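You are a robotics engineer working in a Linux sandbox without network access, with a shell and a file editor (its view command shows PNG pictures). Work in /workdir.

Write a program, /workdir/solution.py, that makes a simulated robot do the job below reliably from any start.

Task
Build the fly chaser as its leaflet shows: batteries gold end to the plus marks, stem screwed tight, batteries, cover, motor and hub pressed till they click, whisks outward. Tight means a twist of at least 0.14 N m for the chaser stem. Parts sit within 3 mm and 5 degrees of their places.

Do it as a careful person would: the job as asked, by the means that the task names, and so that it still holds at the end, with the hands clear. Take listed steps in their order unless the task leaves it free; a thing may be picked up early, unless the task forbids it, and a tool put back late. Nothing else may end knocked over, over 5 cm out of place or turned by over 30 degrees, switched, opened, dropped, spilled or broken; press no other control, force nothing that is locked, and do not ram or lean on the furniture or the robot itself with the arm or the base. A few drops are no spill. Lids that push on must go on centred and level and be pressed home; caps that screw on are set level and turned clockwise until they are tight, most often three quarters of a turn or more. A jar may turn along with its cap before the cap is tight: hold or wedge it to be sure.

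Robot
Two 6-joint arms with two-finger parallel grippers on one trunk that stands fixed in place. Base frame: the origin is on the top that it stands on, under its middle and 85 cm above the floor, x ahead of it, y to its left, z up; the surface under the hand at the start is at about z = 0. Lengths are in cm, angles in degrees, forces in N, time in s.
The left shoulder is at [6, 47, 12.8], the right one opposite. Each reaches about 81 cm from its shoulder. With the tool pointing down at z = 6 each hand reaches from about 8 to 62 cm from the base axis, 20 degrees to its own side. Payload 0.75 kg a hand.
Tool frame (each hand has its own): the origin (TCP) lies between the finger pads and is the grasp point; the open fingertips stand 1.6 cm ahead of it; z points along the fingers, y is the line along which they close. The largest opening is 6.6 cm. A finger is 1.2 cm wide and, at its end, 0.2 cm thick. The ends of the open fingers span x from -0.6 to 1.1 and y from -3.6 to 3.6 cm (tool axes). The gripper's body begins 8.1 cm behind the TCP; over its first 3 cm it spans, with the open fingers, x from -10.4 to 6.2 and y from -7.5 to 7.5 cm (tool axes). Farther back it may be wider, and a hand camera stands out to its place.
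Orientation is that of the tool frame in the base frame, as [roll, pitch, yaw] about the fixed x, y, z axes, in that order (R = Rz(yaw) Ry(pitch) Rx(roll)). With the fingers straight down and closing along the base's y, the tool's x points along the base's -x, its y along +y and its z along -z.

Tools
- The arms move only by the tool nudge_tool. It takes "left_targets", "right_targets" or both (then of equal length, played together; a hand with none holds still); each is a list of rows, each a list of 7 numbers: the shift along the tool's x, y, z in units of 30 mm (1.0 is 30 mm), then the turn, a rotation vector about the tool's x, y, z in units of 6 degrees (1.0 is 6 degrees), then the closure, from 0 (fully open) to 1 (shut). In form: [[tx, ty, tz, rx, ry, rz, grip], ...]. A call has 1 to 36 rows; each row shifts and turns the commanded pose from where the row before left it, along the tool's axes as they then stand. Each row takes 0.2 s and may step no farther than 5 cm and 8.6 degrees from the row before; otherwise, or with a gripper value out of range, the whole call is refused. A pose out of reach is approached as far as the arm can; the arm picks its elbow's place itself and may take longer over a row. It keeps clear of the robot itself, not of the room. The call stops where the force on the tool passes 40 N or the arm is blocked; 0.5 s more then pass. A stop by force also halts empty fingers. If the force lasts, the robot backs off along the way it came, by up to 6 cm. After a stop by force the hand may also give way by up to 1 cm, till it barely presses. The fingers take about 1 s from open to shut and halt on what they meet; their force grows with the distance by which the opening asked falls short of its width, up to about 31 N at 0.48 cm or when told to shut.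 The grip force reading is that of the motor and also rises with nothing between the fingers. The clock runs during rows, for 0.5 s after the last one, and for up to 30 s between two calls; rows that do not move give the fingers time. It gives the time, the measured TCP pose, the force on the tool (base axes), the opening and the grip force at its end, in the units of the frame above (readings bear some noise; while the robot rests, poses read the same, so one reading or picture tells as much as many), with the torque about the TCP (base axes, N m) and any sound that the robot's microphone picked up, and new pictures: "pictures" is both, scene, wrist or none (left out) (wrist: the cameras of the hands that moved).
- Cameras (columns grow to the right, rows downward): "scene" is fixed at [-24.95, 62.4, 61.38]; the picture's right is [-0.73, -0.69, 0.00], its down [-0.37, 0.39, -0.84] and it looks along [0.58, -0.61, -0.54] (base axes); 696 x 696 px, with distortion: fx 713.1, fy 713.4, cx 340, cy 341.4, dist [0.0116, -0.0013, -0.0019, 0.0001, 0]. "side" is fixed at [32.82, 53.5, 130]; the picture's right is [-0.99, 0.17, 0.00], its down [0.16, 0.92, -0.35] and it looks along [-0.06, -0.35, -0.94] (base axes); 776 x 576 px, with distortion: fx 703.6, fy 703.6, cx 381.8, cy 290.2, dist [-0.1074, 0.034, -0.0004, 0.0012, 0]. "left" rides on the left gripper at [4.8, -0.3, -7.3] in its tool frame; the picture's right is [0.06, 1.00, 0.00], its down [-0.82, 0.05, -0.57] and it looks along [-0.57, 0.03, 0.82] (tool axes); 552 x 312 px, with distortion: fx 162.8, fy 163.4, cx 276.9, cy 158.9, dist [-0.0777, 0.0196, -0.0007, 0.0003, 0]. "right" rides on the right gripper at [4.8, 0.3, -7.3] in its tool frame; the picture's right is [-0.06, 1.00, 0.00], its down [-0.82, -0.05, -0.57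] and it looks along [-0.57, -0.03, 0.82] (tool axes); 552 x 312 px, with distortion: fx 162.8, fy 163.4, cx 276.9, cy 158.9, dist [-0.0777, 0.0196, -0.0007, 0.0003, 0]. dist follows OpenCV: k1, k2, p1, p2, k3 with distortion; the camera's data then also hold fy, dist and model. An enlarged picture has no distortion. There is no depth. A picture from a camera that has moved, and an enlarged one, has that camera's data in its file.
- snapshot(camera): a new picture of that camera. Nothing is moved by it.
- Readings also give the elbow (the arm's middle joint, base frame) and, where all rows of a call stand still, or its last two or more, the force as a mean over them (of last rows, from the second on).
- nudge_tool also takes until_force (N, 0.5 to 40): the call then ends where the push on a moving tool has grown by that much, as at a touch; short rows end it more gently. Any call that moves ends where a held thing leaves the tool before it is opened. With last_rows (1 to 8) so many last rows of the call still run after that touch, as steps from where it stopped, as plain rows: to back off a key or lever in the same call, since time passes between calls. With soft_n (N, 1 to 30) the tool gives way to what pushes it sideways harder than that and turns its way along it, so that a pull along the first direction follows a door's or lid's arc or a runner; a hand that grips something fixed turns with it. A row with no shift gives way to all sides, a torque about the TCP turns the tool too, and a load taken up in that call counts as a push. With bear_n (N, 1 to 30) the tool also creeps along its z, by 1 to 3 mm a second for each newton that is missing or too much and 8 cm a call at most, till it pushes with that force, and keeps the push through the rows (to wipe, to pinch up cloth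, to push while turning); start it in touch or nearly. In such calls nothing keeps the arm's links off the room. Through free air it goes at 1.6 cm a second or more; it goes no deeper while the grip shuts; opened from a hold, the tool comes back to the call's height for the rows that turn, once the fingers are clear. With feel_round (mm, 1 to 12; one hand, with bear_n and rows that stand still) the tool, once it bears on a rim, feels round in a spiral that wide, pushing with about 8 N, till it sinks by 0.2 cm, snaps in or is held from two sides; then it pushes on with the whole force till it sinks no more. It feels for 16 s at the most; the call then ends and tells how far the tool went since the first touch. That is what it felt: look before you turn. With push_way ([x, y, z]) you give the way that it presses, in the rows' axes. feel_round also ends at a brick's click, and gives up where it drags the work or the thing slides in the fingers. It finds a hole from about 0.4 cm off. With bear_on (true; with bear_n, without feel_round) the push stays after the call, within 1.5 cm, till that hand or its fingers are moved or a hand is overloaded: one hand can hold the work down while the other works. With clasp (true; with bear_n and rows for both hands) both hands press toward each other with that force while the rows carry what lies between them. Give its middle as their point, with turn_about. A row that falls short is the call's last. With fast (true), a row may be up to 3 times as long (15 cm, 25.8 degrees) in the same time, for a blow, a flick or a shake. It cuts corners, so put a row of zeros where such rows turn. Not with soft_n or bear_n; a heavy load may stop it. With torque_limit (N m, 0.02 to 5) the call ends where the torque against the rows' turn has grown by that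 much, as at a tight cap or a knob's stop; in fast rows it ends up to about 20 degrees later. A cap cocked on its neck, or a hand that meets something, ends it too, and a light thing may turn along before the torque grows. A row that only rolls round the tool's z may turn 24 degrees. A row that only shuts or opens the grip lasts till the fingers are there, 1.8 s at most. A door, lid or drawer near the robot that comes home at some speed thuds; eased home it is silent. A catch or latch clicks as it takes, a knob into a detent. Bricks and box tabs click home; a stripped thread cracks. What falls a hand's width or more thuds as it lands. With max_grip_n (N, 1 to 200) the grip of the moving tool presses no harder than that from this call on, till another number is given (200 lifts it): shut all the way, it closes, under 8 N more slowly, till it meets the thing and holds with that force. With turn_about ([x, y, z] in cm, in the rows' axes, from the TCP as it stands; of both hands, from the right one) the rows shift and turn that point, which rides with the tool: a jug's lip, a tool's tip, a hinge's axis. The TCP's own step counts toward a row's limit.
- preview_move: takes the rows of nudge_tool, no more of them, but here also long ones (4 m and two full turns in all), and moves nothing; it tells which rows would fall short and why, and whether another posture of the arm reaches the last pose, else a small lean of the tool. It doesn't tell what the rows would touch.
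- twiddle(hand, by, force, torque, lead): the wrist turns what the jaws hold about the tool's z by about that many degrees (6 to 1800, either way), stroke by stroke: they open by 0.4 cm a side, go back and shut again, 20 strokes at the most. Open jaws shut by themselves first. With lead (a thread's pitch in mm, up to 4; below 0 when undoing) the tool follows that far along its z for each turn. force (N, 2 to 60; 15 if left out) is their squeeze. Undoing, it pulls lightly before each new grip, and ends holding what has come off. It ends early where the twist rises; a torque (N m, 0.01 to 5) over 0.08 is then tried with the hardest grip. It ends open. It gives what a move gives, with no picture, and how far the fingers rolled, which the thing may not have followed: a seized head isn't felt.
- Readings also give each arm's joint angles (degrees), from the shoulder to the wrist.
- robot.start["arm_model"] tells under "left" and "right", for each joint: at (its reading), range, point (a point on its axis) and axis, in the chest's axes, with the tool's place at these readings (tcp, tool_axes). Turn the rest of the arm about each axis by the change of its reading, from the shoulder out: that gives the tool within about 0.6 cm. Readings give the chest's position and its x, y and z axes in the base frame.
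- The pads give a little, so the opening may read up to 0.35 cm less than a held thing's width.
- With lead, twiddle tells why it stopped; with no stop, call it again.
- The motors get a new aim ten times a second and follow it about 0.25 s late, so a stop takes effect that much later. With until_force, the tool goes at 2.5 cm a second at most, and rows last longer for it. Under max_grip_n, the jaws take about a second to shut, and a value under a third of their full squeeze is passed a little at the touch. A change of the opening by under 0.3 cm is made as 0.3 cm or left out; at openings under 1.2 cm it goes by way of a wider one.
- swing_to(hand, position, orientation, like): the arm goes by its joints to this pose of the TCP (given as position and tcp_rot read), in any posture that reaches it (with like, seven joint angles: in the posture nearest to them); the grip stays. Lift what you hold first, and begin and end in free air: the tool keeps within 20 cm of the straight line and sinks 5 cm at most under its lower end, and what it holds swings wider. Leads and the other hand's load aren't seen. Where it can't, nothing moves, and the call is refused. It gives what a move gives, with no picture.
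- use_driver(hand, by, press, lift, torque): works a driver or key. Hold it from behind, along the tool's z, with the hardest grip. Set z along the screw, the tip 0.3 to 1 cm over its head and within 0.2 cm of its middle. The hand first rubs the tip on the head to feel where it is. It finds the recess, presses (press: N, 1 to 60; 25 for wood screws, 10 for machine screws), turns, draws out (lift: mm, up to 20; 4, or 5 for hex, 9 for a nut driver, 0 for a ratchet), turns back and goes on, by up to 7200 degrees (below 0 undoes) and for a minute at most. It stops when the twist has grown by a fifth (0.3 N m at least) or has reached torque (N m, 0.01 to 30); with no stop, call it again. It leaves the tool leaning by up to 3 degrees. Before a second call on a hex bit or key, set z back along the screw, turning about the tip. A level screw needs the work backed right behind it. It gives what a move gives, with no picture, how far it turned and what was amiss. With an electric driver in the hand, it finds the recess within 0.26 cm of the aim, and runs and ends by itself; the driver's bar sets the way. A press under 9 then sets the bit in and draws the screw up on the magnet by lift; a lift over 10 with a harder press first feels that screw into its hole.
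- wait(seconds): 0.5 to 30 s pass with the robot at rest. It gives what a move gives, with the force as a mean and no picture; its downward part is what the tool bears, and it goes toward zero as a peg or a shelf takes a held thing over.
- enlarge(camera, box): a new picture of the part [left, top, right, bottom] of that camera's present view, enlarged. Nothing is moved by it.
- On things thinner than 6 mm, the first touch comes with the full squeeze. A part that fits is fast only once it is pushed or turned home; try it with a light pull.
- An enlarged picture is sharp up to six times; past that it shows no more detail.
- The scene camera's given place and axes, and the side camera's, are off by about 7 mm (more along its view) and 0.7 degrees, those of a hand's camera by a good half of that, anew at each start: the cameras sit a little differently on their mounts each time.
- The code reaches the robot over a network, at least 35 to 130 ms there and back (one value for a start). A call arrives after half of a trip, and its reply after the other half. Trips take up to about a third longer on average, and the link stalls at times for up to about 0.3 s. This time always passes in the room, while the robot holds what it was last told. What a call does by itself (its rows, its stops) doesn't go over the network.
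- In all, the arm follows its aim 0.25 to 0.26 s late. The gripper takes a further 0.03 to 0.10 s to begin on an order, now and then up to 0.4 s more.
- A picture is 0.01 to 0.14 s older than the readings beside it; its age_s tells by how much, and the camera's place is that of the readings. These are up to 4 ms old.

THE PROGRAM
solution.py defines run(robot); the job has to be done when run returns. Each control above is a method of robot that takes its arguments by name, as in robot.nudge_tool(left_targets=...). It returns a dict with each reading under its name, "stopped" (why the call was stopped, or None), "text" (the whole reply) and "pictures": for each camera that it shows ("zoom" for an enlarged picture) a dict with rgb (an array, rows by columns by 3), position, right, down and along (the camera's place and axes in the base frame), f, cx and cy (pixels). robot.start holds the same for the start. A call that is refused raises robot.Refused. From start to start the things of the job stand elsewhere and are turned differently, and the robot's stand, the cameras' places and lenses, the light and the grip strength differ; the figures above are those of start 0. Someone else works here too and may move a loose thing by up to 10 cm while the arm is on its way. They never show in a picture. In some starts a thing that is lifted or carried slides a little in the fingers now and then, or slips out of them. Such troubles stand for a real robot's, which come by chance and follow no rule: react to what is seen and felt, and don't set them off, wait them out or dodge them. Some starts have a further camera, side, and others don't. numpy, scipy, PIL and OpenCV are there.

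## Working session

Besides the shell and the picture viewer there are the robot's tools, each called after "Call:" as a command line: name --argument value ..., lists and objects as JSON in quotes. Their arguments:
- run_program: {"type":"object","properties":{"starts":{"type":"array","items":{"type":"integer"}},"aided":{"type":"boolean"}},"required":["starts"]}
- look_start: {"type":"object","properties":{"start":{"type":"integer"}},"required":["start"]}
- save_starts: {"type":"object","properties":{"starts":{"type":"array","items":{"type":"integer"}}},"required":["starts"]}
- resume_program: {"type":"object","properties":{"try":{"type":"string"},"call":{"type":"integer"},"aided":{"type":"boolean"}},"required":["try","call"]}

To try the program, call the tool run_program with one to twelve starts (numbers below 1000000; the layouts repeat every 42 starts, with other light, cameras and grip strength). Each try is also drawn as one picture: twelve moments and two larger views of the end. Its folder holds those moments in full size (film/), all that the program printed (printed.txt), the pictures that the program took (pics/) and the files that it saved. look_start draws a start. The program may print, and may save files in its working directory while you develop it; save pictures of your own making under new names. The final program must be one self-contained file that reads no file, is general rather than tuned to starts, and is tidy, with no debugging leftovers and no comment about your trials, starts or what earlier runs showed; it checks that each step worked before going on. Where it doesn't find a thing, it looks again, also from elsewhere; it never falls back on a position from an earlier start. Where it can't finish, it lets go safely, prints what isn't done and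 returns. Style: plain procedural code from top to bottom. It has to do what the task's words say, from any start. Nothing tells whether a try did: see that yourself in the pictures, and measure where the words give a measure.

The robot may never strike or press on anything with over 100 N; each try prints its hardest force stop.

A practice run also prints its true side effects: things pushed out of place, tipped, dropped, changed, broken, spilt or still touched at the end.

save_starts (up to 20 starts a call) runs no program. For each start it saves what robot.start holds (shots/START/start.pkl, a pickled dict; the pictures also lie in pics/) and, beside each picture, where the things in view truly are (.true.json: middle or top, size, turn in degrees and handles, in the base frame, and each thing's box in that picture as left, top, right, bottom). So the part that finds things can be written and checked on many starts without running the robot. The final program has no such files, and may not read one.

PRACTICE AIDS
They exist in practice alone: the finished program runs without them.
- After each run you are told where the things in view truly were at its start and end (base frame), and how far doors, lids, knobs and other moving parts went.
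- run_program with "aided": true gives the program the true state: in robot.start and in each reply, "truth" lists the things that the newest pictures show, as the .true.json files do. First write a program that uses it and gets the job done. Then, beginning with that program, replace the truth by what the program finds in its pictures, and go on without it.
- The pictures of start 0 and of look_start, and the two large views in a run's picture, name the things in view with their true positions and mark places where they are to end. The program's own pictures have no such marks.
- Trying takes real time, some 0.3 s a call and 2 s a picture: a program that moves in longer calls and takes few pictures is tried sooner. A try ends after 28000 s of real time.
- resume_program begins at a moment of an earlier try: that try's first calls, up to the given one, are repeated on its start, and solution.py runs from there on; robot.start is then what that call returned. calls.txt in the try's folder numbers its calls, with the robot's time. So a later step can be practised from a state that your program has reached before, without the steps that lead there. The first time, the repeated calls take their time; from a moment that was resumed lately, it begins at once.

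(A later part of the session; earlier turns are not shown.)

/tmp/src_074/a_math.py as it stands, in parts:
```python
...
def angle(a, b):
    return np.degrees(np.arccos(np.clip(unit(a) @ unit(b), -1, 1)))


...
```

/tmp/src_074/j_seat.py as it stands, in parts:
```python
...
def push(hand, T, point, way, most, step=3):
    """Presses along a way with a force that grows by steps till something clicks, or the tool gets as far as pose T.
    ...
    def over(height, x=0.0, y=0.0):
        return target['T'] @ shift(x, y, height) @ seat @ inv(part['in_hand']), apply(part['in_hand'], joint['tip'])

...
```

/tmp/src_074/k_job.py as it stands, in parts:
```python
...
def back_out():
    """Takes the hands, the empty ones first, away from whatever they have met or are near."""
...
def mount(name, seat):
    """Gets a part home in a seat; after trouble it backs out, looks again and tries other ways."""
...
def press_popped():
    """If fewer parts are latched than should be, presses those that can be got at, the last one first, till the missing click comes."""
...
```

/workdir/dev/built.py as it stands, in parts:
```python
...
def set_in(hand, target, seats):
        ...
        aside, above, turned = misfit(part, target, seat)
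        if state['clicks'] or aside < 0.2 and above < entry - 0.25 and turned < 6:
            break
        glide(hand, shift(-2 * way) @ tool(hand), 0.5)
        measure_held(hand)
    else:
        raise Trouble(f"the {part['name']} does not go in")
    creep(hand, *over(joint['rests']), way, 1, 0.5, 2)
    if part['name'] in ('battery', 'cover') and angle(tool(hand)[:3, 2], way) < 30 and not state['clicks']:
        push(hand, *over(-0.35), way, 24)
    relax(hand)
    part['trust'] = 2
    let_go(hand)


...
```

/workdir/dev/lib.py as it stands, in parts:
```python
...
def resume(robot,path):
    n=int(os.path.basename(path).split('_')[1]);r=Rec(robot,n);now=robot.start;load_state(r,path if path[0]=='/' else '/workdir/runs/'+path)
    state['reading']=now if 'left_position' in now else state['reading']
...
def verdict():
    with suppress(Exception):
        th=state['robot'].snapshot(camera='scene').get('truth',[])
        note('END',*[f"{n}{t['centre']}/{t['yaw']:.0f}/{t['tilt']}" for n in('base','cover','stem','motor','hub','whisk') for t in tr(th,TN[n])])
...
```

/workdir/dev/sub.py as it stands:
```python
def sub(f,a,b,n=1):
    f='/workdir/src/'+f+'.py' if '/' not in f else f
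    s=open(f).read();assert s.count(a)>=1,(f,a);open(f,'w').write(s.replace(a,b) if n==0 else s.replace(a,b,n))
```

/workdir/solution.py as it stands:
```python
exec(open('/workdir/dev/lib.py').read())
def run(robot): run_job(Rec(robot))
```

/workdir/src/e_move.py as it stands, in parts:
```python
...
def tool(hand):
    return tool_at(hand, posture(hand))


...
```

```bash
cd /workdir; cat src/d_arm.py; cat src/e_move.py
```

```text
# ---------------------------------------------------------------------------
# The arms: kinematics and clearance
# ---------------------------------------------------------------------------

HANDS = ('left', 'right')
OTHER = dict(left='right', right='left')
SHOULDER = dict(left=np.array([6, 47, 12.8]), right=np.array([6, -47, 12.8]))
SIGNS = dict(left=np.array([-1, 1, 1, -1, 1, -1]), right=np.ones(6))
LOWEST, HIGHEST = np.array([-175, -104, 2, -175, -105, -175]), np.array([175, 70, 178, 175, 126, 175])
UPPER_ARM, FOREARM, HAND_LENGTH = np.array([5.955, 0, 30]), 30.0, 19.98
MOUNTS = dict(left=pose(rot([-28.05, -26.48, 83.54]), (4.77, -0.27, -7.37)),
              right=pose(rot([-26.78, -28.58, 90.17]), (4.8, 0.27, -7.37)))
FULL_OPENING = 6.6


def hinge(axis, degrees):
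    """Turns about the axis with this number, as a stack of poses."""
    i, j = (axis + 1) % 3, (axis + 2) % 3
    T = np.zeros(np.shape(degrees) + (4, 4)) + np.eye(4)
    T[..., i, i] = T[..., j, j] = np.cos(np.radians(degrees))
    T[..., j, i] = np.sin(np.radians(degrees))
    T[..., i, j] = -T[..., j, i]
    return T


def links(hand, joints):
    """The poses of upper arm, forearm and tool, for one set of joint angles or many."""
    a = np.moveaxis(joints * SIGNS[hand], -1, 0)
    upper = shift(SHOULDER[hand]) @ hinge(2, a[0]) @ hinge(1, a[1])
    fore = upper @ shift(UPPER_ARM) @ hinge(1, a[2])
    return upper, fore, fore @ shift(FOREARM * Z) @ hinge(2, a[3]) @ hinge(1, a[4]) @ hinge(2, a[5]) @ shift(HAND_LENGTH * Z)


def tool_at(hand, joints):
    return links(hand, joints)[2]


def joints_for(hand, T, near=None):
    """Joint angles for tool poses, with the wrist least twisted or nearest to a posture; nan where out of reach."""
    x, y, z = np.moveaxis(T[..., :3, 3] - HAND_LENGTH * T[..., :3, 2] - SHOULDER[hand], -1, 0)
    upper, kink = norm(UPPER_ARM), np.arctan2(UPPER_ARM[0], UPPER_ARM[2])
    cos = (x ** 2 + y ** 2 + z ** 2 - upper ** 2 - FOREARM ** 2) / (2 * upper * FOREARM)
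    bend = np.arccos(np.where(abs(cos) < 1, cos, np.nan))
    lean = np.arctan2(np.hypot(x, y), z) - np.arctan2(FOREARM * np.sin(bend), upper + FOREARM * cos)
    arm = np.degrees([np.arctan2(y, x), lean - kink, bend + kink])
    M = hinge(1, -arm[1] - arm[2]) @ hinge(2, -arm[0]) @ T
    both = [np.stack([*arm, *np.degrees([np.arctan2(k * M[..., 1, 2], k * M[..., 0, 2]), k * np.arccos(M[..., 2, 2].clip(-1, 1)),
                                         np.arctan2(k * M[..., 2, 1], -k * M[..., 2, 0])])], -1) * SIGNS[hand] for k in BOTH]
    cost = [abs(q[..., 3:4]) if near is None else abs(q - near)[..., 3:5].sum(-1, keepdims=True) for q in both]
    return np.where(cost[0] < cost[1], *both)


def joint_room(joints):
    """Degrees that a posture keeps from the joints' stops, from the straight elbow and from folding the hand on to the shoulder."""
    room = np.minimum(np.minimum(joints - LOWEST, HIGHEST - joints).min(-1), joints[..., 2] - 22)
    folded = joints[..., 2] + 0.4 * joints[..., 4] * np.cos(np.radians(joints[..., 3]))
    return np.nan_to_num(np.minimum(room, 176 - folded), nan=-99)


def ball_row(a, b, radius, count):
    return np.column_stack([np.linspace(a, b, count), np.full(count, radius)])


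FINGER_BALLS = np.concatenate([ball_row((x0, y, z), (x1, y, z), r, 4) for x0, x1, y, z, r in (
    (-0.4, 0.85, 0.1, 1.48, 0.1), (-0.4, 0.9, 0.18, 1.0, 0.17), (-0.4, 0.9, 0.3, 0.45, 0.26), (-0.45, 0.9, 0.47, -0.2, 0.36),
    (-0.6, 0.95, 0.7, -1.0, 0.5), (-0.8, 1.05, 0.97, -2.0, 0.65), (-1.1, 1.4, 1.3, -3.2, 0.85), (-1.6, 1.7, 1.6, -4.8, 1.15),
    (-0.7, 0.7, 1.9, -6.8, 1.4))])
HAND_BALLS = np.concatenate([
    ball_row((-1.0, -6.1, -9.3), (-1.0, 6.1, -9.3), 1.7, 7), ball_row((1.0, -6.1, -9.3), (1.0, 6.1, -9.3), 1.7, 7),
    ball_row((0, 0, -12.2), (0, 0, -20), 3.5, 4), ball_row((3.2, 0, -9), (5, 0, -8), 1.3, 2),
    ball_row((-6.7, -1.2, -12), (-6.7, 1.2, -12), 1.9, 2), ball_row((-8.9, -1.2, -10.8), (-8.9, 1.2, -10.8), 1.9, 2),
    ball_row((-4, 0, -12), (-4, 0, -12), 1.8, 1)])
FOREARM_BALLS = np.concatenate([ball_row((0, 0, 0), (0, 0, 0), 5, 1), ball_row((0, 0, 4), (0, 0, 27), 3.9, 7)])
UPPER_BALLS = ball_row((0, 0, 14), (0, 0, 30), 3.6, 5)
FINGERS = 2 * len(FINGER_BALLS)


def carried(T, balls):
    """Balls, given in the frame of a pose or of a stack of poses, in the world."""
    middles = balls[:, :3] @ np.swapaxes(T[..., :3, :3], -1, -2) + T[..., None, :3, 3]
    return np.concatenate([middles, np.broadcast_to(balls[:, 3:], middles.shape[:-1] + (1,))], -1)


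def hand_balls(opening):
    return np.concatenate([(FINGER_BALLS + [0, opening / 2, 0, 0]) * [1, k, 1, 1] for k in BOTH] + [HAND_BALLS])


def arm_balls(hand, joints, tool_balls):
    """Balls that cover an arm, beginning with those that ride on its tool."""
    upper, fore, tool = links(hand, joints)
    return np.concatenate([carried(tool, tool_balls), carried(fore, FOREARM_BALLS), carried(upper, UPPER_BALLS)], -2)


def off_box(points, low, high):
    out = np.maximum(low - points, points - high)
    return norm(np.maximum(out, 0)) + np.minimum(out.max(-1), 0)


def clearance(balls, bodies, most=4.0):
    """How far each ball is from the bodies, less the leeway that a body asks for."""
    flat = balls.reshape(-1, 4).astype(np.float32)
    room = np.full(len(flat), most, np.float32)
    for body in bodies:
        radii = flat[:, 3] + np.float32(body.get('leeway', 0))
        if 'balls' in body:
            local, middles = flat[:, :3], body['balls'][:, :3]
            rows = np.flatnonzero(off_box(local, middles.min(0) - 5, middles.max(0) + 5) - radii < room)
            apart = cdist(local[rows], middles) - body['balls'][:, 3]
            room[rows] = np.minimum(room[rows], apart.min(1) - radii[rows])
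            continue
        bounds = body['shape']['bounds']
        local = apply(inv(body['T']), flat[:, :3]).astype(np.float32)
        near = np.flatnonzero(off_box(local, bounds[:, 0].min(0), bounds[:, 1].max(0)) - radii < room)
        for (low, high), planes in zip(bounds, body['shape']['planes']) if len(near) else ():
            apart = off_box(local[near], low, high) - radii[near]
            close = apart < room[near]
            rows = near[close]
            outside = (local[rows] @ planes[:, :3].T + planes[:, 3]).max(1) - radii[rows]
            room[rows] = np.minimum(room[rows], np.maximum(apart[close], outside))
    return room.reshape(balls.shape[:-1])


# ---------------------------------------------------------------------------
# Moving.  Poses and postures are the true ones: the readings plus the offsets found by calibration.
# ---------------------------------------------------------------------------

STICTION = np.array([0.24, 0.58, 0.46, 0.12, 0.08, 0.3])
STIFFNESS = np.array([1.2, 3.7, 3.2, 1.1, 1.3, 0.4])
NIMBLE = np.array([0.1, 0.08, 0.2, 1, 1, 0])
DOWN = rot(180 * Y)
HOME = {hand: joints_for(hand, pose(DOWN, (24, 0.8 * SHOULDER[hand][1], 30))) for hand in HANDS}
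# Ever freer tries at a route: how many postures on the way, how far a held part may rise, and the clearance to keep.
ROUTE_STAGES = ((0, 3, 2.8), (50, 3, 2.8), (80, 7, 2.8), (100, 12, 2.8), (120, np.inf, 2.8), (160, np.inf, 2.0), (250, np.inf, 1.3))
state = {}


class Trouble(Exception):
    """A step did not work."""


class NoWay(Trouble):
    """A move was not begun, as no way was found for it."""


def begin(robot):
    state.clear()
    state.update(robot=robot, reading=robot.start, stirred=False, doubt=0, clicks=0, latched=0, things=[], empty=[], tried=[],
                 random=np.random.default_rng(0))
    for hand in HANDS:
        state[hand] = dict(offsets=np.zeros(6), seat=MOUNTS[hand], mount=MOUNTS[hand], closure=0.0, held=None, command=None,
                           way=np.zeros(6), came_from=None)


def read_tool(hand):
    reading = state['reading']
    return pose(Rotation.from_euler('xyz', reading[hand + '_tcp_rot'], degrees=True).as_matrix(), reading[hand + '_position'])


def read_joints(hand):
    """The joint readings, sharpened by the finer reading of the tool's place."""
    joints = np.delete(state['reading'][hand + '_joint angles'], 2)
    miss = read_tool(hand)[:3, 3] - tool_at(hand, joints)[:3, 3]
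    return joints + np.linalg.lstsq(jacobian(hand, joints)[:3], miss, rcond=0.05)[0]


def jacobian(hand, joints, point=(0, 0, 0)):
    """The shift of a point on the tool, and the tool's turn, per degree of each joint."""
    T = tool_at(hand, joints) @ shift(point)
    return np.column_stack([gap(T, near @ shift(point)) for near in tool_at(hand, joints + 0.01 * np.eye(6))]) / 0.01


def posture(hand):
    return read_joints(hand) + state[hand]['offsets']


def tool(hand):
    return tool_at(hand, posture(hand))


def opening(hand):
    return state['reading'][hand + '_opening']


def listen(reply):
    """Counts the push fits that snap home, less those that pop out again: for the part in work, and for all."""
    heard = reply.get('heard') or ''
    change = heard.count('snap') - heard.count('pop')
    state.update(clicks=max(state['clicks'] + change, 0), latched=state['latched'] + change)
    return reply


def call(control, commands=None, may_stop=False, **arguments):
    """Uses a control of the robot and keeps the readings, the arms' commands and the places of held things up to date."""
    before, commands = {hand: read_joints(hand) for hand in HANDS}, commands or {}
    try:
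        reply = listen(getattr(state['robot'], control)(**arguments))
    except state['robot'].Refused as refusal:
        raise NoWay(f'the robot refused: {refusal}')
    stopped = reply['stopped'] or next((key for key in reply if 'out of reach' in key), '')
    state.update(reading=reply, stirred=control != 'wait')
    if reply['stopped'] or reply.get('heard'): note(control, extra(reply))  # debug
    for hand in HANDS:
        arm, went = state[hand], read_joints(hand) - before[hand]
        arm['way'] = np.where(abs(went) > 0.12, np.sign(went), arm['way'])
        arm['command'] = None if stopped else commands.get(hand, arm['command'])
        if hand in commands:
            arm['came_from'] = before[hand] + arm['offsets'] if 'force' in stopped and not may_stop else None
    for hand in HANDS:
        body = state[hand]['held']
        if body is not None:
            body['T'] = tool(hand) @ body['in_hand']
            if opening(hand) < body['width'] - 0.7 or f'({hand} hand): the held thing left' in stopped:
                state[hand]['held'], body['slipped'] = None, True
                raise Trouble(f"the {body['name']} slipped out of the fingers")
    if stopped and not may_stop:
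        raise Trouble(stopped.split(';')[0])
    return reply


def sag(hand, joints):
    """How far the arm's weight pulls each joint off its command."""
    return 1.18 * jacobian(hand, joints, -HAND_LENGTH * Z)[2] + 1.05 * jacobian(hand, joints)[2] * [0, 0, 0, 1, 1, 0]


def swing(hand, joints):
    """Goes to a posture along a straight line in joint space; by rows where the robot might choose another posture."""
    now = posture(hand)
    command = joints - state[hand]['offsets'] + sag(hand, joints) + STICTION * np.clip(joints - now, -1, 1)
    T = tool_at(hand, command)
    if min(joints[4], now[4]) > 10 and abs(joints[3]) < 100:
        with suppress(NoWay):
            return call('swing_to', {hand: command}, hand=hand, position=T[:3, 3].tolist(), like=np.insert(command, 2, 0).tolist(),
                        orientation=Rotation.from_matrix(T[:3, :3]).as_euler('xyz', degrees=True).tolist())
    poses = tool_at(hand, np.linspace(command_of(hand), command, 13))
    count = int(12 * max(max(norm(step[:3]) / 3.5, norm(step[3:]) / 7) for step in map(gap, poses, poses[1:]))) + 2
    for commands in np.array_split(np.linspace(command_of(hand), command, count + 1)[1:], count // 36 + 1):
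        send(hand, commands)


def command_of(hand):
    """The joint angles that the arm is told to hold; after a stop they are the measured ones."""
    if state[hand]['command'] is None:
        state[hand]['command'] = read_joints(hand)
    return state[hand]['command']


def send(hand, commands, **options):
    """Runs through commanded joint angles, one row for each."""
    arm = state[hand]
    poses = tool_at(hand, np.vstack([command_of(hand), commands]))
    rows = [[*(D[:3, 3] / 3).tolist(), *(rotvec(D) / 6).tolist(), arm['closure']] for D in inv(poses[:-1]) @ poses[1:]]
    arm['way'] = np.clip(arm['way'] + (commands[-1] - arm['command']) / STICTION, -1, 1)
    return call('nudge_tool', {hand: commands[-1]}, pictures='none', **{hand + '_targets': rows}, **options)


def follow(hand, postures, **options):
    """Follows postures closely: each joint's command leads by its stiction in the way that it is going."""
    arm = state[hand]
    now = last = posture(hand)
    way, commands = arm['way'], []
    for joints in postures:
        going = abs(joints - last) > 0.08
        way, last = np.where(going, np.sign(joints - last), way), np.where(going, joints, last)
        commands.append(command_of(hand) + joints - now + STICTION * (way - arm['way']))
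    return send(hand, np.array(commands), **options)


def lean(hand, force, point, rows=4):
    """Adds a force, in N, to what a point on the tool presses with: each joint is strained by its share."""
    torques = np.degrees(force @ jacobian(hand, posture(hand), point)[:3]) / 100
    return send(hand, command_of(hand) + np.linspace(0, torques / STIFFNESS, rows + 1)[1:], may_stop=True)


def relax(hand):
    """Takes the strain out of an arm that presses or pulls."""
    if state[hand]['command'] is not None:
        joints = read_joints(hand)
        send(hand, np.linspace(state[hand]['command'], joints + sag(hand, joints), 5)[1:], may_stop=True)
        state[hand]['way'] = np.zeros(6)


def line_of(A, B, pace):
    """Evenly spaced poses from A, which is left out, to B."""
    step = gap(A, B)
    count = int(min(max(norm(step[:3]) / pace, norm(step[3:]) / 6), 35)) + 1
    return np.array([moved(A, step * k / count) for k in range(1, count + 1)])


def glide(hand, T, pace=1.5, **options):
    """Moves the tool along a straight line, by so many cm a row; only the fingers and what they hold may meet things."""
    postures = joints_for(hand, line_of(tool(hand), T, pace), posture(hand))
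    if not ((postures > LOWEST) & (postures < HIGHEST) & (postures[:, 2:3] > 15)).all():
        raise NoWay('the way is out of reach')
    room = room_at(hand, np.vstack([posture(hand), postures]), obstacles(hand), HAND_BALLS)
    if room.min() < 0.6: note('tight', room)  # debug
    if room.min() < min(room[0] - 0.5, 0):
        raise NoWay(f'something is in the way of the {hand} hand')
    return follow(hand, postures, **options)


def miss_of(hand, T, point):
    return gap(tool(hand) @ shift(point), T @ shift(point))


def settle(hand, T, point=(0, 0, 0), within=0.15):
    """Glides to a pose and makes up for what the soft joints fall short by."""
    glide(hand, T, 0.8)
    for _ in range(3):
        miss = miss_of(hand, T, point)
        if norm(miss[:3]) < 2 * within and norm(miss[3:]) < 0.9:
            break
        follow(hand, [joints_for(hand, T, posture(hand))])


def force_on(hand):
    return np.array(state['reading'][hand + '_force'])


def steering(hand, point, way, by):
    """The turns of the light joints that shift a point on the tool by so much across a way."""
    J = (np.eye(3) - np.outer(way, way)) @ jacobian(hand, posture(hand), point)[:3]
    return NIMBLE * np.linalg.lstsq(J * NIMBLE, by, rcond=0.01)[0]


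def creep(hand, T, point, way, within, most=0.8, tries=8):
    """Inches along a way till a point on the tool is as far as at pose T, while the light wrist joints steer it.

    The command runs only so many cm ahead of the tool, and no farther once the tool bears on something;
    so many more steps may only steer.  Returns by how much the point falls short."""
    across, lead, idle = np.eye(3) - np.outer(way, way), 0.0, force_on(hand)
    miss = miss_of(hand, T, point)[:3]
    while tries > 0 and (miss @ way > 0.08 or norm(across @ miss) > within):
        bearing = (idle - force_on(hand)) @ way > 5 + 4 * most
        stride = 0.2 if miss @ way > 0.08 and lead < most and not bearing else 0.0
        step = np.linalg.solve(jacobian(hand, posture(hand), point), np.r_[stride * way, 0, 0, 0])
        if norm(across @ miss) > 0.06 or not stride:
            step += steering(hand, point, way, 0.6 * unit(across @ miss) * min(norm(across @ miss), 0.3))
        trace.append((round(miss @ way * 100), *(across @ miss * 100)[:2].round().astype(int).tolist(), (idle - force_on(hand)) @ way))  # debug
        send(hand, [command_of(hand) + step])
        before, miss = miss, miss_of(hand, T, point)[:3]
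        lead, tries = max(lead + stride + (miss - before) @ way, 0), tries - (0.1 if stride else 2 if bearing else 1)
    note('creep', *['%d:%d,%d/%d' % t for t in trace], miss); trace.clear()  # debug
    return miss @ way


def grip(hand, width):
    arm = state[hand]
    arm['closure'] = float(np.clip(1 - width / FULL_OPENING, 0, 1))
    return call('nudge_tool', pictures='none', **{hand + '_targets': [[0.0] * 6 + [arm['closure']]]})


def things_but(*left_out):
    return [body for body in state['things'] if not any(body is other for other in left_out)]


def arm_body(hand):
    return dict(balls=arm_balls(hand, posture(hand), hand_balls(opening(hand))))


def obstacles(hand, *left_out):
    return things_but(state[hand]['held'], *left_out) + [arm_body(OTHER[hand])]


def tool_balls(hand):
    balls, held = hand_balls(opening(hand)), state[hand]['held']
    return balls if held is None else np.vstack([balls, carried(held['in_hand'], held['shape']['skin'])])


def room_at(hand, postures, bodies, balls=None):
    """The clearance of the arm, and of what it holds, at postures."""
    return clearance(arm_balls(hand, postures, tool_balls(hand) if balls is None else balls), bodies).min(-1)


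def least_rooms(hand, ends, bodies, balls):
    """The clearance that each of the arm's balls has to keep between postures, however little another ball has at them."""
    return np.minimum(clearance(arm_balls(hand, ends, balls), bodies).min(0) - 0.3, 0.7)


def strides(hand, a, b, length):
    """How many pieces a joint move must be cut into for no part of the arm to go farther than a length in each."""
    return int(abs(b - a) @ [0.9, 0.9, 0.7, 0.3, 0.4, 0.22] / length) + 1


def ways_out(hand, joints, count):
    """Random postures that hold the tool above where this one does, turned alike."""
    T = np.tile(tool_at(hand, joints), (count, 1, 1))
    T[:, :3, 3] += state['random'].uniform((-0.4, -0.4, 1), (0.4, 0.4, 1), (count, 3)) * state['random'].uniform(2, 24, (count, 1))
    return joints_for(hand, T, joints)


def wriggle(hand, joints):
    """Postures that lead by small steps from the open to one that lies in a tight place."""
    bodies, balls, random = obstacles(hand), tool_balls(hand), state['random']
    nodes, parents, rooms = joints[None], np.zeros(1, int), room_at(hand, joints[None], bodies, balls)
    least = least_rooms(hand, nodes, bodies, balls)
    for _ in range(70):
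        if rooms.max() > 3.5:
            break
        poses = tool_at(hand, nodes)
        picks = np.argsort(-rooms - 0.15 * norm((poses - poses[0])[:, :3, 3]) - random.uniform(0, 2, len(nodes)))[:30].repeat(5)
        steps = joints_for(hand, np.array([moved(T, random.normal(0, (1, 1, 1, 3, 3, 6))) for T in poses[picks]]), nodes[picks])
        keep = (joint_room(steps) > 3) & (abs(steps - nodes[picks]).max(1) < 20)
        picks, steps = picks[keep], steps[keep]
        each = clearance(arm_balls(hand, np.array([steps, (steps + nodes[picks]) / 2]), balls), bodies).min(0)
        room = each.min(1)
        keep = (room > np.minimum(rooms[picks], 1.4)) & (each > least).all(1)
        nodes, parents, rooms = np.vstack([nodes, steps[keep]]), np.r_[parents, picks[keep]], np.r_[rooms, room[keep]]
    chain = [rooms.argmax()]
    while chain[-1]:
        chain.append(parents[chain[-1]])
    return nodes[chain]


def route(hand, start, goal):
    """Postures, joined by straight joint moves, that lead clear of everything to the goal; a part is carried as low as can be."""
    bodies, balls = obstacles(hand), tool_balls(hand)
    seeds = np.array([start, goal, (start + goal) / 2, HOME[hand]])
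    ends, least = room_at(hand, seeds[:2], bodies, balls), least_rooms(hand, seeds[:2], bodies, balls)
    level = tool_at(hand, seeds[:2])[:, 2, 3].max(initial=10) if state[hand]['held'] is not None else np.inf
    for count, above, margin in ROUTE_STAGES if ends[1] > 0.2 else ():
        vias = np.tile(seeds, (5 * count, 1)) + state['random'].normal((0, -10, 0, 0, 0, 0), (14, 14, 14, 25, 25, 25), (20 * count, 6))
        vias = np.vstack([ways_out(hand, joints, count // 8) for joints in (start, goal)] + [vias])
        x, _, z = tool_at(hand, vias)[:, :3, 3].T
        vias = vias[(joint_room(vias) > 3) & (vias[:, 2] < 140) & (x > 12) & (z > 4) & (z < level + above)][:count]
        nodes = np.vstack([start, goal, vias[room_at(hand, vias, bodies, balls) > margin] if len(vias) else vias])
        cost = cdist(*[nodes * [1, 1, 1, 0.5, 0.6, 0.3]] * 2) + 20
        free = set()
        for _ in range(150):
            far, before = dijkstra(cost, indices=1, return_predecessors=True)
            if np.isinf(far[0]):
                break
            path = [0]
            while path[-1] != 1:
                path.append(before[path[-1]])
            for a, b in zip(path, path[1:]):
                if (a, b) not in free:
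                    way = np.linspace(nodes[a], nodes[b], strides(hand, nodes[a], nodes[b], 3 if ends.min() > 1.3 else 1.5) + 1)
                    places = tool_at(hand, way)[:, :3, 3]
                    needed = np.minimum((ends - 0.3 + 0.15 * cdist(places, tool_at(hand, seeds[:2])[:, :3, 3])).min(1), margin)
                    if places[:, 2].max() > level + above + 1 or (
                            clearance(arm_balls(hand, way, balls), bodies) < np.maximum(needed[:, None], least)).any():
                        cost[a, b] = cost[b, a] = np.inf
                        break
                    free.add((a, b))
            else:
                return nodes[path]
    raise NoWay(f'no free way for the {hand} arm')


def travel(hand, goal):
    """Takes the arm to a posture by a free way."""
    try:
        path = route(hand, posture(hand), goal)
    except NoWay:
        note('wriggle')  # debug
        if room_at(hand, goal, obstacles(hand)) < 0.2:
            raise
        way_out, way_in = wriggle(hand, posture(hand)), wriggle(hand, goal)
        path = np.vstack([way_out[:0:-1], route(hand, way_out[0], way_in[0]), way_in[1:]])
    for a, b in zip(path, path[1:]):
        places = tool_at(hand, np.linspace(a, b, 9))[:, :3, 3]
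        count = int(max(norm(np.diff(places, axis=0)).sum() / 28, (places[[0, -1], 2].min() - places[:, 2].min()) / 2.5)) + 1
        for joints in np.linspace(a, b, count + 1)[1:]:
            swing(hand, joints)


def park(hand):
    """Takes an empty hand out of the way."""
    if state[hand]['held'] is None and abs(posture(hand) - HOME[hand]).max() > 4:
        travel(hand, HOME[hand])
```

```bash
cd /workdir; cat src/b_shapes.py | sed -n 1,141p; cat dev/mstat.py; cat dev/sum.sh; cat dev/sub.py; ls runs | tail -20
```

```text
# ---------------------------------------------------------------------------
# Shapes: sets of painted convex solids.  Parts are drawn as they sit in the finished chaser.
# ---------------------------------------------------------------------------

NOTHING, HIDDEN, TEAL, RED, PINK, BLUE, GOLD, BLACK, WHITE, WOOD, HOLE, STEEL, GREEN, PAINTS = range(14)
PLAIN = (TEAL, RED, PINK, BLUE, BLACK, GREEN)
BOTH = (-1, 1)


def box(x, y, z, fillet=0.0):
    """The corners of a box; a single number stands for the span from minus it to it."""
    x, y, z = ((-v, v) if np.isscalar(v) else v for v in (x, y, z))
    corners = np.array([(a, b, c) for a in x for b in y for c in z], float)
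    if not fillet:
        return corners
    signs = np.sign(corners - corners.mean(0))
    ways = unit([w for w in np.ndindex(3, 3, 3) if max(w) == 2 and sum(w) != 3])
    return (corners[:, None] + fillet * signs[:, None] * (ways - 1)).reshape(-1, 3)


def lathe(profile, at=(0, 0), n=32):
    """The corners of a round solid about z, from pairs of radius and height."""
    a = np.arange(n) * 2 * np.pi / n
    return np.array([(at[0] + r * c, at[1] + r * s, z) for r, z in profile for c, s in zip(np.cos(a), np.sin(a))])


def along_x(corners):
    return corners[:, [2, 0, 1]]


def make_shape(solids):
    points, edges, sides, planes, balls = [], [], [], [], []
    for paint, corners in solids:
        hull = ConvexHull(corners)
        face, k = np.nonzero(hull.neighbors > np.arange(len(hull.neighbors))[:, None])
        normals = hull.equations[np.c_[face, hull.neighbors[face, k]], :3]
        bent = np.sum(normals[:, 0] * normals[:, 1], 1) < 0.99999
        edges.append(hull.simplices[face[:, None], (k[:, None] + [1, 2]) % 3][bent] + sum(map(len, points)))
        sides.append(normals[bent])
        points.append(corners)
        planes.append(np.unique(hull.equations.round(5), axis=0).astype(np.float32))
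        middle = (corners.min(0) + corners.max(0)) / 2
        balls.append([*middle, norm(corners - middle).max()])
    bounds = np.array([(corners.min(0), corners.max(0)) for corners in points], np.float32)
    points, edges, sides = map(np.concatenate, (points, edges, sides))
    skin = np.linspace(*points[edges.T], 16).reshape(-1, 3)
    skin = skin[np.unique(np.floor(skin / 1.1), axis=0, return_index=True)[1]]
    return dict(solids=solids, points=points, edges=edges, sides=sides, planes=planes, skin=np.c_[skin, np.full(len(skin), 0.3)],
                sharp=np.sum(sides[:, 0] * sides[:, 1], 1) < 0.75, balls=np.array(balls), bounds=bounds,
                paint=np.array([paint for paint, _ in solids]), spin=np.zeros(3))


HOLDER_X, CELL_Y, STUD_X, DECK_Z, BOARD_Z = -3.0, 1.61, 4.68, 2.19, 0.8
SOCKET_X = 1.99


def base_solids():
    deck, stud = DECK_Z, (STUD_X, 0)
    solids = [(TEAL, box(7.3, 4.48, (0, deck), 0.26)),
              (BLACK, box((-6.3, 0.3), 2.71, (deck - 0.1, deck + 0.01))),
              (BLACK, lathe([(1.41, deck), (1.41, 2.44), (1.36, 2.49)], stud)),
              (STEEL, lathe([(0.375, 2.49), (0.375, 3.73), (0.275, 3.85)], stud, 16))]
    for j in BOTH:
        y = j * CELL_Y
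        solids += [(BLACK, box((HOLDER_X + j * 3.13, HOLDER_X + j * 3.41), 3.0, (deck, 4.2))),
                   (GOLD, box((-2.88, -0.36), (y - 0.675, y + 0.675), (deck, deck + 0.02)))]
        for k in BOTH:
            clip = (HOLDER_X + k * 1.5, HOLDER_X + k * 2.1)
            solids += [(BLACK, box((HOLDER_X + k * 1.22, HOLDER_X + k * 3.41), (j * 2.72, j * 3.0), (deck, 4.2))),
                       (BLACK, box(clip, (y - 0.8, y + 0.8), (deck, deck + 0.37))),
                       (STEEL, box((HOLDER_X + k * 2.67, HOLDER_X + k * 3.1), (y - 0.37, y + 0.37), (deck + 0.3, 3.76)))]
            solids += [(BLACK, box(clip, (y + i * 0.8, y + i * 0.95), (deck, deck + 1.2))) for i in BOTH]
    return solids


def hub_solids():
    solids = [(RED, lathe([(0.895, 0), (0.895, 1.59)])), (RED, box(2.0, 0.5, (0, 1.589))),
              (HOLE, lathe([(0.36, -0.005), (0.36, 1.595)], n=16))]
    for k in BOTH:
        solids += [(RED, box((k * 1.27, k * 2.7), 0.72, (0, 1.59))),
                   (HOLE, box((k * SOCKET_X - 0.415, k * SOCKET_X + 0.415), 0.415, (0.4, 1.595)))]
    return solids


def whisk_solids():
    rim = [(0.8, 0.51), (9.8, 1.39), (13.27, 1.23), (13.75, 1.03), (13.95, 0.55)]
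    return [(BLACK, box(0.8, 0.7, (0, 1.6), 0.12)), (BLACK, box(0.4, 0.4, (-1.21, 0.2), 0.1)),
            (PINK, np.array([(x, k * y, z) for x, y in rim for k in BOTH for z in (0.91, 1.09)]))] + [
        (STEEL, lathe([(r, 1.04), (r, 1.1)], (x, 0), 20)) for x, r in ((6.9, 0.59), (9.41, 0.79), (12.12, 0.89))]


def board_solids():
    solids = [(WOOD, box(11.45, 31, (0, BOARD_Z))), (WOOD, box((-2.2, 8.7), (18.15, 18.85), (BOARD_Z, 3.08)))]
    solids += [(WOOD, box((x - 0.68, x + 0.68), (27.37, 28.73), (BOARD_Z, 2.1))) for x in (0.03, 6.52)]
    for y in CRADLES:
        solids += [(WOOD, box((-8.35, -6.35), (y - 0.2, y + 0.2), (BOARD_Z, 1.1)))]
        solids += [(WOOD, box((-7.35 + k * 0.75, -7.35 + k * 1.0), (y - 0.2, y + 0.2), (BOARD_Z, 1.9))) for k in BOTH]
    return solids


def finger_solids(opening, paint):
    """The two fingers in the tool frame: first their wedges, then their heels."""
    wedge = np.array([(x, y, z) for x, z, ys in ((-0.1, 1.55, (0, 0.08)), (0.93, 1.47, (0, 0.08)),
                                                 (-1.78, -3, (0.46, 1.97)), (1.83, -3, (0.46, 1.97))) for y in ys])
    heel = np.array([(x, y, z) for x, z, out in ((-1.78, -3, 2.0), (1.9, -2.9, 2.3), (2.55, -3.9, 2.6), (2.75, -5, 2.8),
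                                                 (1.9, -8, 3.4), (-1.6, -8, 3.2), (-2.7, -5, 2.8)) for y in (0.46, out)])
    return [(tint, (corners + [0, opening / 2, 0]) * [1, k, 1]) for tint, corners in ((paint, wedge), (HIDDEN, heel)) for k in BOTH]


CRADLES = (14.3, 17.9, 23.3, 26.9)
SHAPES = {name: make_shape(solids) for name, solids in dict(
    base=base_solids(),
    battery=[(BLUE, along_x(lathe([(0.64, -2.5), (0.72, -2.42), (0.72, 0.66)], n=24))),
             (GOLD, along_x(lathe([(0.72, 0.66), (0.72, 2.28), (0.64, 2.36)], n=24))),
             (GOLD, along_x(lathe([(0.27, 2.36), (0.27, 2.5)], n=12)))],
    cover=[(WHITE, box(3.75, 3.37, (0, 2.31))), (WHITE, box(2.01, 0.66, (2.0, 3.86), 0.15))],
    stem=[(STEEL, lathe([(1.09, 0), (1.09, 12)])), (HOLE, lathe([(0.44, -0.005), (0.44, 1)], n=16)),
          (STEEL, lathe([(0.595, 12), (0.595, 13.15), (0.54, 13.31), (0.4, 13.4)], n=20))],
    motor=[(TEAL, lathe([(1.63, 0), (1.7, 0.07), (1.7, 2.98)])), (WHITE, lathe([(1.705, 2.98), (1.705, 3.6)])),
           (TEAL, lathe([(1.7, 3.6), (1.7, 4.13), (1.46, 4.48)])), (HOLE, lathe([(0.64, -0.005), (0.64, 1)], n=20)),
           (STEEL, lathe([(0.25, 4.48), (0.25, 5.53), (0.15, 5.68)], n=12))],
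    hub=hub_solids(),
    whisk=whisk_solids(),
    board=board_solids(),
    leaflet=[(WHITE, np.array([(x + d, y, z) for x, z in ((-9.6, 0.75), (4.7, 26.5)) for y in (-21, 21) for d in (0, 0.15)]))],
    scale=[(GREEN, box((-6.9, 8.6), 8.25, (0, 17), 1.0)), (STEEL, box((-8.9, 10.0), 9.9, (19.9, 20.3))),
           (WHITE, along_x(lathe([(7.6, -8.3), (7.6, -6.8)], (0, 8.5))))],
    printer=[(BLACK, box((-9.4, 5.7), 5.9, (0, 7.7), 0.3)), (BLACK, box((-15.7, -9.4), 3.95, (0, 3.05), 0.3)),
             (BLACK, box((-3.75, 5.7), 5.9, (7.7, 10.6), 0.6)), (WHITE, lathe([(1, 7.7), (1, 7.95)], (-7.3, -2.5), 12))],
    table=[(HIDDEN, box(150, 150, (-5, 0)))],
    trunk=[(HIDDEN, lathe([(5.6, 0), (5.6, 8)], n=12)),
           (HIDDEN, np.r_[lathe([(3, 8)], n=8), lathe([(3, 60)], (-18, 0), 8)])] + [
        (HIDDEN, lathe(profile, (6, 47 * k), 12)) for k in BOTH for profile in ([(11, 0), (11, 1)], [(7, 0), (7, 8), (5, 16)])],
).items()}
SHAPES['battery']['spin'], SHAPES['stem']['spin'], SHAPES['motor']['spin'] = X, Z, Z


def make_body(name, T, **more):
    return dict(name=name, shape=SHAPES[name], T=T, **more)
import glob,re,sys
name=sys.argv[1];prev={'motor':'stem','hub':'motor'}[name]
for d in sorted(glob.glob('/workdir/runs/0[67]*')):
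    if int(d.split('/')[-1][:3])<int(sys.argv[2]):continue
    try:s=open(d+'/log.txt').read()
    except:continue
    if 'HOME '+prev not in s:continue
    s=s.split('HOME '+prev)[1].split('HOME '+name)[0].split('\n');out=[];by=False
    for l in s:
        w=l.split()
        if len(w)<2:continue
        if w[1]=='carry':out.append(w[2][0]+w[3][0])
        if w[1]==name:tilt=w[-1];by=True
        if w[1]=='misfit' and by:
            by=False;v=re.findall(r'-?\d+\.?\d*',l)
            if abs(float(v[1]))<3:out.append(f'h{float(v[3]):.2f}/{float(v[4]):.0f}({tilt.split("/")[-1]})')
        if w[1]=='top':out.append('P'+w[2][0])
        if 'snap' in l:out.append('SNAP')
        if 'passed its limit' in l:out.append('STOP')
        if 'TROUBLE' in l:out.append('!')
    print(d.split('/')[-1][:3],d.split('start')[-1],int(d.split('start')[-1])%42,' '.join(out[:24]))
#!/bin/bash
cd /workdir/runs
for d in $1*; do echo "== $d"; grep 'TROUBLE\|END\|HOME' $d/log.txt | cut -c1-330 | sed 's/HOME \([a-z]*\).*/\1/; s/TROUBLE/!/' | tr '\n' ';'; echo; done
def sub(f,a,b,n=1):
    f='/workdir/src/'+f+'.py' if '/' not in f else f
    s=open(f).read();assert s.count(a)>=1,(f,a);open(f,'w').write(s.replace(a,b) if n==0 else s.replace(a,b,n))
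073_start5995
073_start6040
074_start204899
074_start419068
074_start429777
074_start572442
074_start657384
074_start716886
075_start143677
075_start553905
075_start655880
075_start815134
075_start857619
075_start895036
076_start716886
076_start815134
076_start8403
076_start8421
076_start8463
076_start857619
```

```bash
cd /workdir; python3 dev/mstat.py motor 68; python3 dev/mstat.py hub 74; sed -n '/HOME stem/,$p' runs/076_start8463/log.txt | cut -c1-260 | head -90
```

```text
068 4662 0 rd ! rd h0.80/3(3) Pr SNAP h0.12/5(7) Pr h-0.24/5(6) Pr h-0.28/3(4)
068 4707 3 rd h0.52/2(3) Pl SNAP h-0.06/2(1)
068 4752 6 rd h0.57/2(3) Pl SNAP h-0.49/2(2)
068 4799 11 rd h0.26/1(1) Pl SNAP h0.06/2(1)
068 4843 13 rd ! rd h0.74/1(2) Pl SNAP h-0.04/1(0)
068 4887 15 rd ! rd h0.82/2(2) Pl SNAP h-0.08/0(0)
071 5049 9 rd h1.32/1(1) ! h1.30/2(1) ld h0.50/2(1) Pl SNAP h-0.38/1(1)
071 5103 21 rd h0.83/1(1) Pl STOP h0.28/6(6) Pl STOP h0.28/7(7) Pl SNAP h0.08/6(6) Pl h0.02/1(1)
071 5158 34 rd h0.21/1(3) ! h0.11/2(3) rd ! rd h0.72/1(5) Pr SNAP h-0.21/1(5)
071 5210 2 ld h0.44/4(3) Pl SNAP h-0.26/1(2)
071 5252 2 ld h0.49/4(3) Pl SNAP h0.01/1(2)
071 5311 19 ld h0.22/2(3) Pl STOP h-0.18/3(1) Pl SNAP h-0.39/3(5)
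071 5357 23 rd h0.53/1(2) Pl SNAP h-0.01/1(2)
071 5404 28 rd h0.50/2(1) Pl SNAP h0.02/5(4) Pl h-0.01/2(1)
072 5463 3 h-12.95/89(90) rd h0.76/3(4) Pl SNAP h-0.06/1(2)
072 5507 5 h-12.90/90(90) rd h0.80/2(2) Pl SNAP h0.23/2(1)
072 5554 10 rd h0.60/2(2) Pr SNAP h0.21/3(0)
072 5597 11 rd h0.78/0(2) Pl SNAP h0.02/0(1)
072 5640 12 rd h0.69/2(2) Pr SNAP h0.01/3(3) Pr h0.03/1(0)
072 5683 13 ! rd h0.38/2(2) Pl SNAP h0.10/1(0)
072 5729 17 rd h0.98/1(1) Pl SNAP h0.16/1(1)
072 5778 24 rd h0.66/2(2) Pl SNAP h0.01/4(4) Pl h-0.04/3(1)
073 5799 3 rd h0.89/2(2) Pl SNAP h0.12/2(2)
073 5859 21 rd h0.84/0(1) Pl SNAP h-0.04/5(4) Pl h-0.02/1(0)
073 5903 23 rd h1.11/4(3) Pl SNAP h0.51/1(2) Pl h0.00/3(2)
073 5950 28 rd h0.84/2(2) Pl SNAP h-0.24/1(1)
073 5995 31 rd h0.66/1(1) Pl SNAP h-0.07/1(1)
073 6040 34 rd h0.46/3(2) ! h0.27/1(2) Pr SNAP h-0.10/2(2)
076 716886 30 rd h0.73/1(5) Pl STOP h0.44/4(8) Pl STOP h-0.74/5(10) Pl h0.18/4(8) Pl SNAP h0.02/6(10) Pl h0.20/4(8)
076 815134 40 rd h0.71/2(0) Pl SNAP h-0.34/3(6)
076 8403 3 rd h0.74/0(1) Pl SNAP h0.01/1(2)
076 8421 21 rd h0.97/1(1) Pl SNAP h0.10/4(5) Pl h0.03/1(0)
076 8463 21 rd h0.92/2(1) Pl STOP h0.62/16(16) ! h0.62/16(16) ! ! ! ! ! ! ! ! ! ! ! ! ! !
076 857619 21 rd h0.38/1(0) Pl SNAP h-0.11/2(2)
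076 716886 30 rd h0.24/1(8) Pl SNAP h0.12/2(6)
076 815134 40 rh ld h0.22/0(6) Pl SNAP h0.03/0(2)
076 8403 3 rr ld h0.17/0(1) Pl SNAP h0.17/0(0)
076 8421 21 ld h0.22/0(0) Pl SNAP h0.06/1(0)
076 857619 21 ld h0.17/1(2) Pl SNAP h0.12/0(2)
513 HOME stem [([19.7, 20.8, 10.1], 98.0, 0)]
522 lying 0.52
522 motor    m0.52 d[ 0.43 -0.16  0.12] yaw 91 tilt 90/90
522   by board 0.93 [ 0.31 -0.   -0.09  0.07 -0.   -0.07]
522 misfit [-31.65 -10.   -12.68] 90.46
522 plan right direct 8.64 [-0.06  0.6   2.79] [ 0.4   0.14 -0.91] 3.4 1.8 
528 hover 0.92 111 [ 0.05 -0.09  0.   -0.4   0.66 -2.04]
540 creep 182:13,1/0 163:10,-8/0 148:0,4/0 122:2,8/2 108:-4,11/0 100:-20,-7/0 85:-13,-14/0 49:5,-7/0 29:10,1/1 11:-4,7/0 -13:3,12/0 [-0.08 -0.04  0.11]
541 shut 3.25 33.1
544 held 0.85 [-0.   -0.03 -0.05  0.34 -0.17 -0.75]
544 carry right direct 4.44
548 held 0.76 [ 0.16  0.04 -0.07 -0.45  1.53  1.06]
551 cmp 0.78 0.53 held [ 0.01 -0.01  0.01  0.02 -0.43 -0.03] on [-0.07 -0.27 -0.02 -0.32 -0.04 -0.  ]
556 cmp 0.8 0.56 held [ 0.04 -0.04 -0.04  0.23  1.16 -0.56] on [ 0.24  0.13 -0.03  0.3  -0.66  0.  ]
560 cmp 0.78 0.56 held [-0.01  0.01  0.01 -0.   -0.13 -0.  ] on [ 0.03 -0.    0.   -0.01 -0.12 -0.  ]
568 creep 94:-9,17/0 110:-9,1/0 105:4,3/-1 97:2,2/0 78:2,-2/0 43:0,-7/0 21:2,-6/0 -21:19,-3/-1 [0.04 0.05 0.18]
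573 creep 62:5,5/0 67:7,-6/0 49:9,-13/0 11:-4,1/1 9:-4,1/1 [-0.05  0.02 -0.  ]
576 cmp 0.77 0.57 held [ 0.01  0.01 -0.02 -0.03  0.32  0.08] on [-0.03 -0.02 -0.02 -0.14  0.14 -0.  ]
576 misfit [-0.05  0.01  0.91] 0.91
581 creep 46:-2,5/0 45:-1,5/0 45:-3,4/0 37:-3,6/0 37:-3,6/0 [-0.02  0.07 -0.36]
595 lying 0.67
595 motor    m0.67 d[ 0.36 -0.18  0.03] yaw -11 tilt 2/1
595   by stem 0.53 [-0.2   0.14  0.1   0.14  1.14 -0.  ]
595 misfit [0.01 0.06 0.92] 2.29
595 top left 0.01 2.2 [-0.09  0.02 -1.  ]
600 hover 0.72 109 [ 0.07 -0.04  0.13 -0.57  1.47  0.02]
610 creep 163:-4,-7/0 145:-8,1/0 124:-12,3/0 108:8,17/0 63:-1,5/-2 63:-5,7/-1 50:-4,5/0 37:1,1/0 21:-4,-3/0 [-0.03 -0.05  0.07]
612 creep 40:0,0/0 27:-6,-4/2 [-0.06  0.03 -0.04]
612 push [ 0.13  0.17 -1.76  0.14  0.06 -0.15] [ 2.  -4.2  7.4]
615 push [ 0.15  0.25 -1.59  0.35  0.06 -0.18] [ 0.6 -3.2  9.9]
618 push [ 0.05  0.24 -1.6   0.52  0.45 -0.07] [ 0.8 -2.6 15. ]
619 push [ 0.08  0.23 -1.59  0.55  0.38 -0.11] [-0.1  0.5 14.8]
622 push [ 0.15  0.27 -1.59  0.47  0.52  0.06] [-3.5  1.9 17.4]
625 push [ 0.06  0.27 -1.62  0.45  0.91  0.28] [-1.5 -0.1 23.6]
626 push [ 0.05  0.28 -1.62  0.41  1.03  0.27] [-3.   2.2 27. ]
629 push [ 0.09  0.3  -1.61  0.32  1.06  0.42] [-2.9  1.9 32.8]
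630 push [ 0.08  0.3  -1.61  0.37  1.1   0.4 ] [-1.8  1.6 36.9]
631 nudge_tool {'stopped': 'stopped in row 1 (left hand): the force on the tool passed its limit at 40 N (the readings'}
639 lying 0.61
639 motor    m0.61 d[ 0.44 -0.13  0.  ] yaw 113 tilt 16/16
639   by stem 0.49 [ 0.15 -0.06  0.08 -0.08 -0.61 -0.  ]
639 misfit [-0.01  0.05  0.62] 16.16
639 TROUBLE the motor is not where it should be
648 chaser 0.67 [-0.09  0.14 -0.1   0.5   0.04 -0.08]
655 lying 0.69
655 motor    m0.69 d[ 0.33 -0.16 -0.05] yaw 108 tilt 16/16
655   by stem 0.59 [-0.03 -0.14  0.01 -0.29 -0.14  0.  ]
655 misfit [ 0.06 -0.04  0.62] 16.1
655 plan left direct 0.87 [0.16 0.12 2.98] [-0.27  0.05 -0.96] 3.4 1.8 
660 hover 0.72 108 [ 0.18 -0.    0.22  0.02  0.87  0.03]
669 creep 168:-4,-7/0 161:-8,2/0 140:-5,6/0 118:-4,-3/0 99:-9,-1/0 77:-12,-3/0 46:-3,-6/0 28:2,-3/0 [-0.05 -0.04 -0.04]
670 shut 3.19 33.0
672 TROUBLE the motor slipped out of the fingers
673 nudge_tool {'stopped': 'stopped in row 1 (left hand): the held thing left the tool; the commanded pose is now the '}
682 chaser 0.56 [ 0.03  0.06 -0.04 -0.03  0.26  0.07]
723 board 0.8 [-0.31 -0.14  0.22  0.04 -0.12  0.19]
723 found whisk[46. 40.  1.]0.68 whisk[32. 34.  3.]0.73 hub[30. -7.  1.]0.65
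761 board 0.79 [-0.27 -0.13  0.19 -0.07  0.06  0.09]
761 found whisk[46. 40.  1.]0.68 whisk[32. 34.  3.]0.73 hub[30. -7.  1.]0.65
761 TROUBLE the motor is not in sight
772 chaser 0.47 [ 0.03  0.08  0.02 -0.03 -0.19  0.01]
816 board 0.78 [-0.3  -0.17  0.3   0.12 -0.09  0.23]
816 found whisk[46. 40.  1.]0.68 whisk[32. 34.  3.]0.73 hub[30. -7.  1.]0.65
816 TROUBLE the motor is not in sight
827 chaser 0.52 [-0.01 -0.02 -0.01 -0.71 -0.03 -0.02]
867 board 0.78 [-0.32 -0.16  0.23  0.1   0.01  0.33]
867 found whisk[46. 40.  1.]0.68 whisk[32. 34.  3.]0.73 hub[30. -7.  1.]0.65
867 TROUBLE the motor is not in sight
878 chaser 0.58 [-0.04 -0.01 -0.06  0.73  0.39 -0.09]
922 board 0.8 [-0.31 -0.13  0.23 -0.09 -0.01  0.18]
922 found whisk[46. 40.  1.]0.68 whisk[32. 34.  3.]0.73 hub[30. -7.  1.]0.65
922 TROUBLE the motor is not in sight
933 chaser 0.48 [ 0.01 -0.01  0.01 -0.03 -0.23 -0.24]
974 board 0.73 [-0.35 -0.24  0.3   0.09 -0.01  0.2 ]
974 found whisk[46. 40.  1.]0.68 whisk[32. 34.  3.]0.73 hub[30. -7.  1.]0.65
974 TROUBLE the motor is not in sight
985 chaser 0.52 [ 0.03  0.07  0.1   0.5   0.18 -0.06]
1025 board 0.72 [-0.31 -0.17  0.33 -0.13 -0.04  0.18]
1025 found whisk[46. 40.  1.]0.68 whisk[32. 34.  3.]0.73 hub[30. -7.  1.]0.65
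1025 TROUBLE the motor is not in sight
1036 chaser 0.49 [-0.04 -0.13 -0.17 -1.67 -0.01  0.39]
1080 board 0.76 [-0.31 -0.22  0.3   0.07  0.04  0.27]
1080 found whisk[46. 40.  1.]0.68 whisk[32. 34.  3.]0.73 hub[30. -7.  1.]0.65
1080 TROUBLE the motor is not in sight
1091 chaser 0.56 [-0.01  0.06  0.02  1.07 -0.22 -0.33]
1127 board 0.75 [-0.26 -0.12  0.21 -0.03  0.03  0.1 ]
1127 found whisk[46. 40.  1.]0.68 whisk[32. 34.  3.]0.73 hub[30. -7.  1.]0.65
1127 TROUBLE the motor is not in sight
1138 chaser 0.51 [ 0.06 -0.03  0.06 -0.65  0.57  0.16]
1182 board 0.72 [-0.3  -0.13  0.32 -0.16 -0.05  0.2 ]
```

```bash
cd /workdir; cp -r src /tmp/src_076; for d in 076_start8463 076_start716886 076_start8421 071_start5103 068_start4662 071_start5311 073_start5903 073_start5859; do echo $d $(ls runs/$d | grep 'ck_.*motor' | tr '\n' ' '); done
python3 - <<'E'
exec(open('/workdir/dev/sub.py').read())
sub('j_seat',"""    if part['name'] in ('battery', 'cover') and angle(tool(hand)[:3, 2], way) < 30 and not state['clicks']:
        push(hand, *over(-0.35), way, 24)
""","""    if part['name'] in ('battery', 'cover') and angle(tool(hand)[:3, 2], way) < 30 and not state['clicks']:
        push(hand, *over(-0.35), way, 24)
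    elif part['name'] == 'motor' and not state['clicks']:
        push(hand, *over(-1.2), way, 30)
""")
E
cat > dev/x_mot2.py <<'E'
exec(open('/workdir/dev/lib.py').read())
CK=eval(open('/workdir/dev/cks.txt').read())
def run(robot):
    s=int(os.getcwd().split('start')[-1].split('_')[0].split('/')[0])
    resume(robot,glob.glob('/workdir/runs/'+CK[s])[0])
    try:
        mount('motor',JOINTS['motor']['seats'][0]);press_popped()
    except Trouble as e:print('gave up',e)
    back_out();verdict()
E
cat > dev/cks.txt <<'E'
{8463:'076_start8463/ck_0542*',716886:'076_start716886/ck_0840*',8421:'076_start8421/ck_0539*',5103:'071_start5103/ck_0552*',4662:'068_start4662/ck_0798*',5311:'071_start5311/ck_0619*'}
E
cp dev/x_mot2.py solution.py
```

```text
076_start8463 ck_0542_motor.pkl ck_0584_motor.pkl ck_0632_motor.pkl ck_0671_motor.pkl
076_start716886 ck_0840_motor.pkl ck_0880_motor.pkl ck_0931_motor.pkl ck_0982_motor.pkl ck_1017_motor.pkl ck_1047_motor.pkl ck_1086_motor.pkl ck_1094_motor_home.pkl
076_start8421 ck_0539_motor.pkl ck_0588_motor.pkl ck_0630_motor.pkl ck_0667_motor.pkl ck_0674_motor_home.pkl
071_start5103 ck_0552_motor.pkl ck_0589_motor.pkl ck_0637_motor.pkl ck_0683_motor.pkl ck_0715_motor.pkl ck_0750_motor.pkl ck_0757_motor_home.pkl
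068_start4662 ck_0717_motor.pkl ck_0798_motor.pkl ck_0842_motor.pkl ck_0894_motor.pkl ck_0935_motor.pkl ck_0979_motor.pkl ck_0986_motor_home.pkl
071_start5311 ck_0619_motor.pkl ck_0658_motor.pkl ck_0706_motor.pkl ck_0744_motor.pkl ck_0751_motor_home.pkl
073_start5903 ck_0557_motor.pkl ck_0600_motor.pkl ck_0645_motor.pkl ck_0687_motor.pkl ck_0694_motor_home.pkl
073_start5859 ck_0545_motor.pkl ck_0590_motor.pkl ck_0631_motor.pkl ck_0669_motor.pkl ck_0676_motor_home.pkl
```

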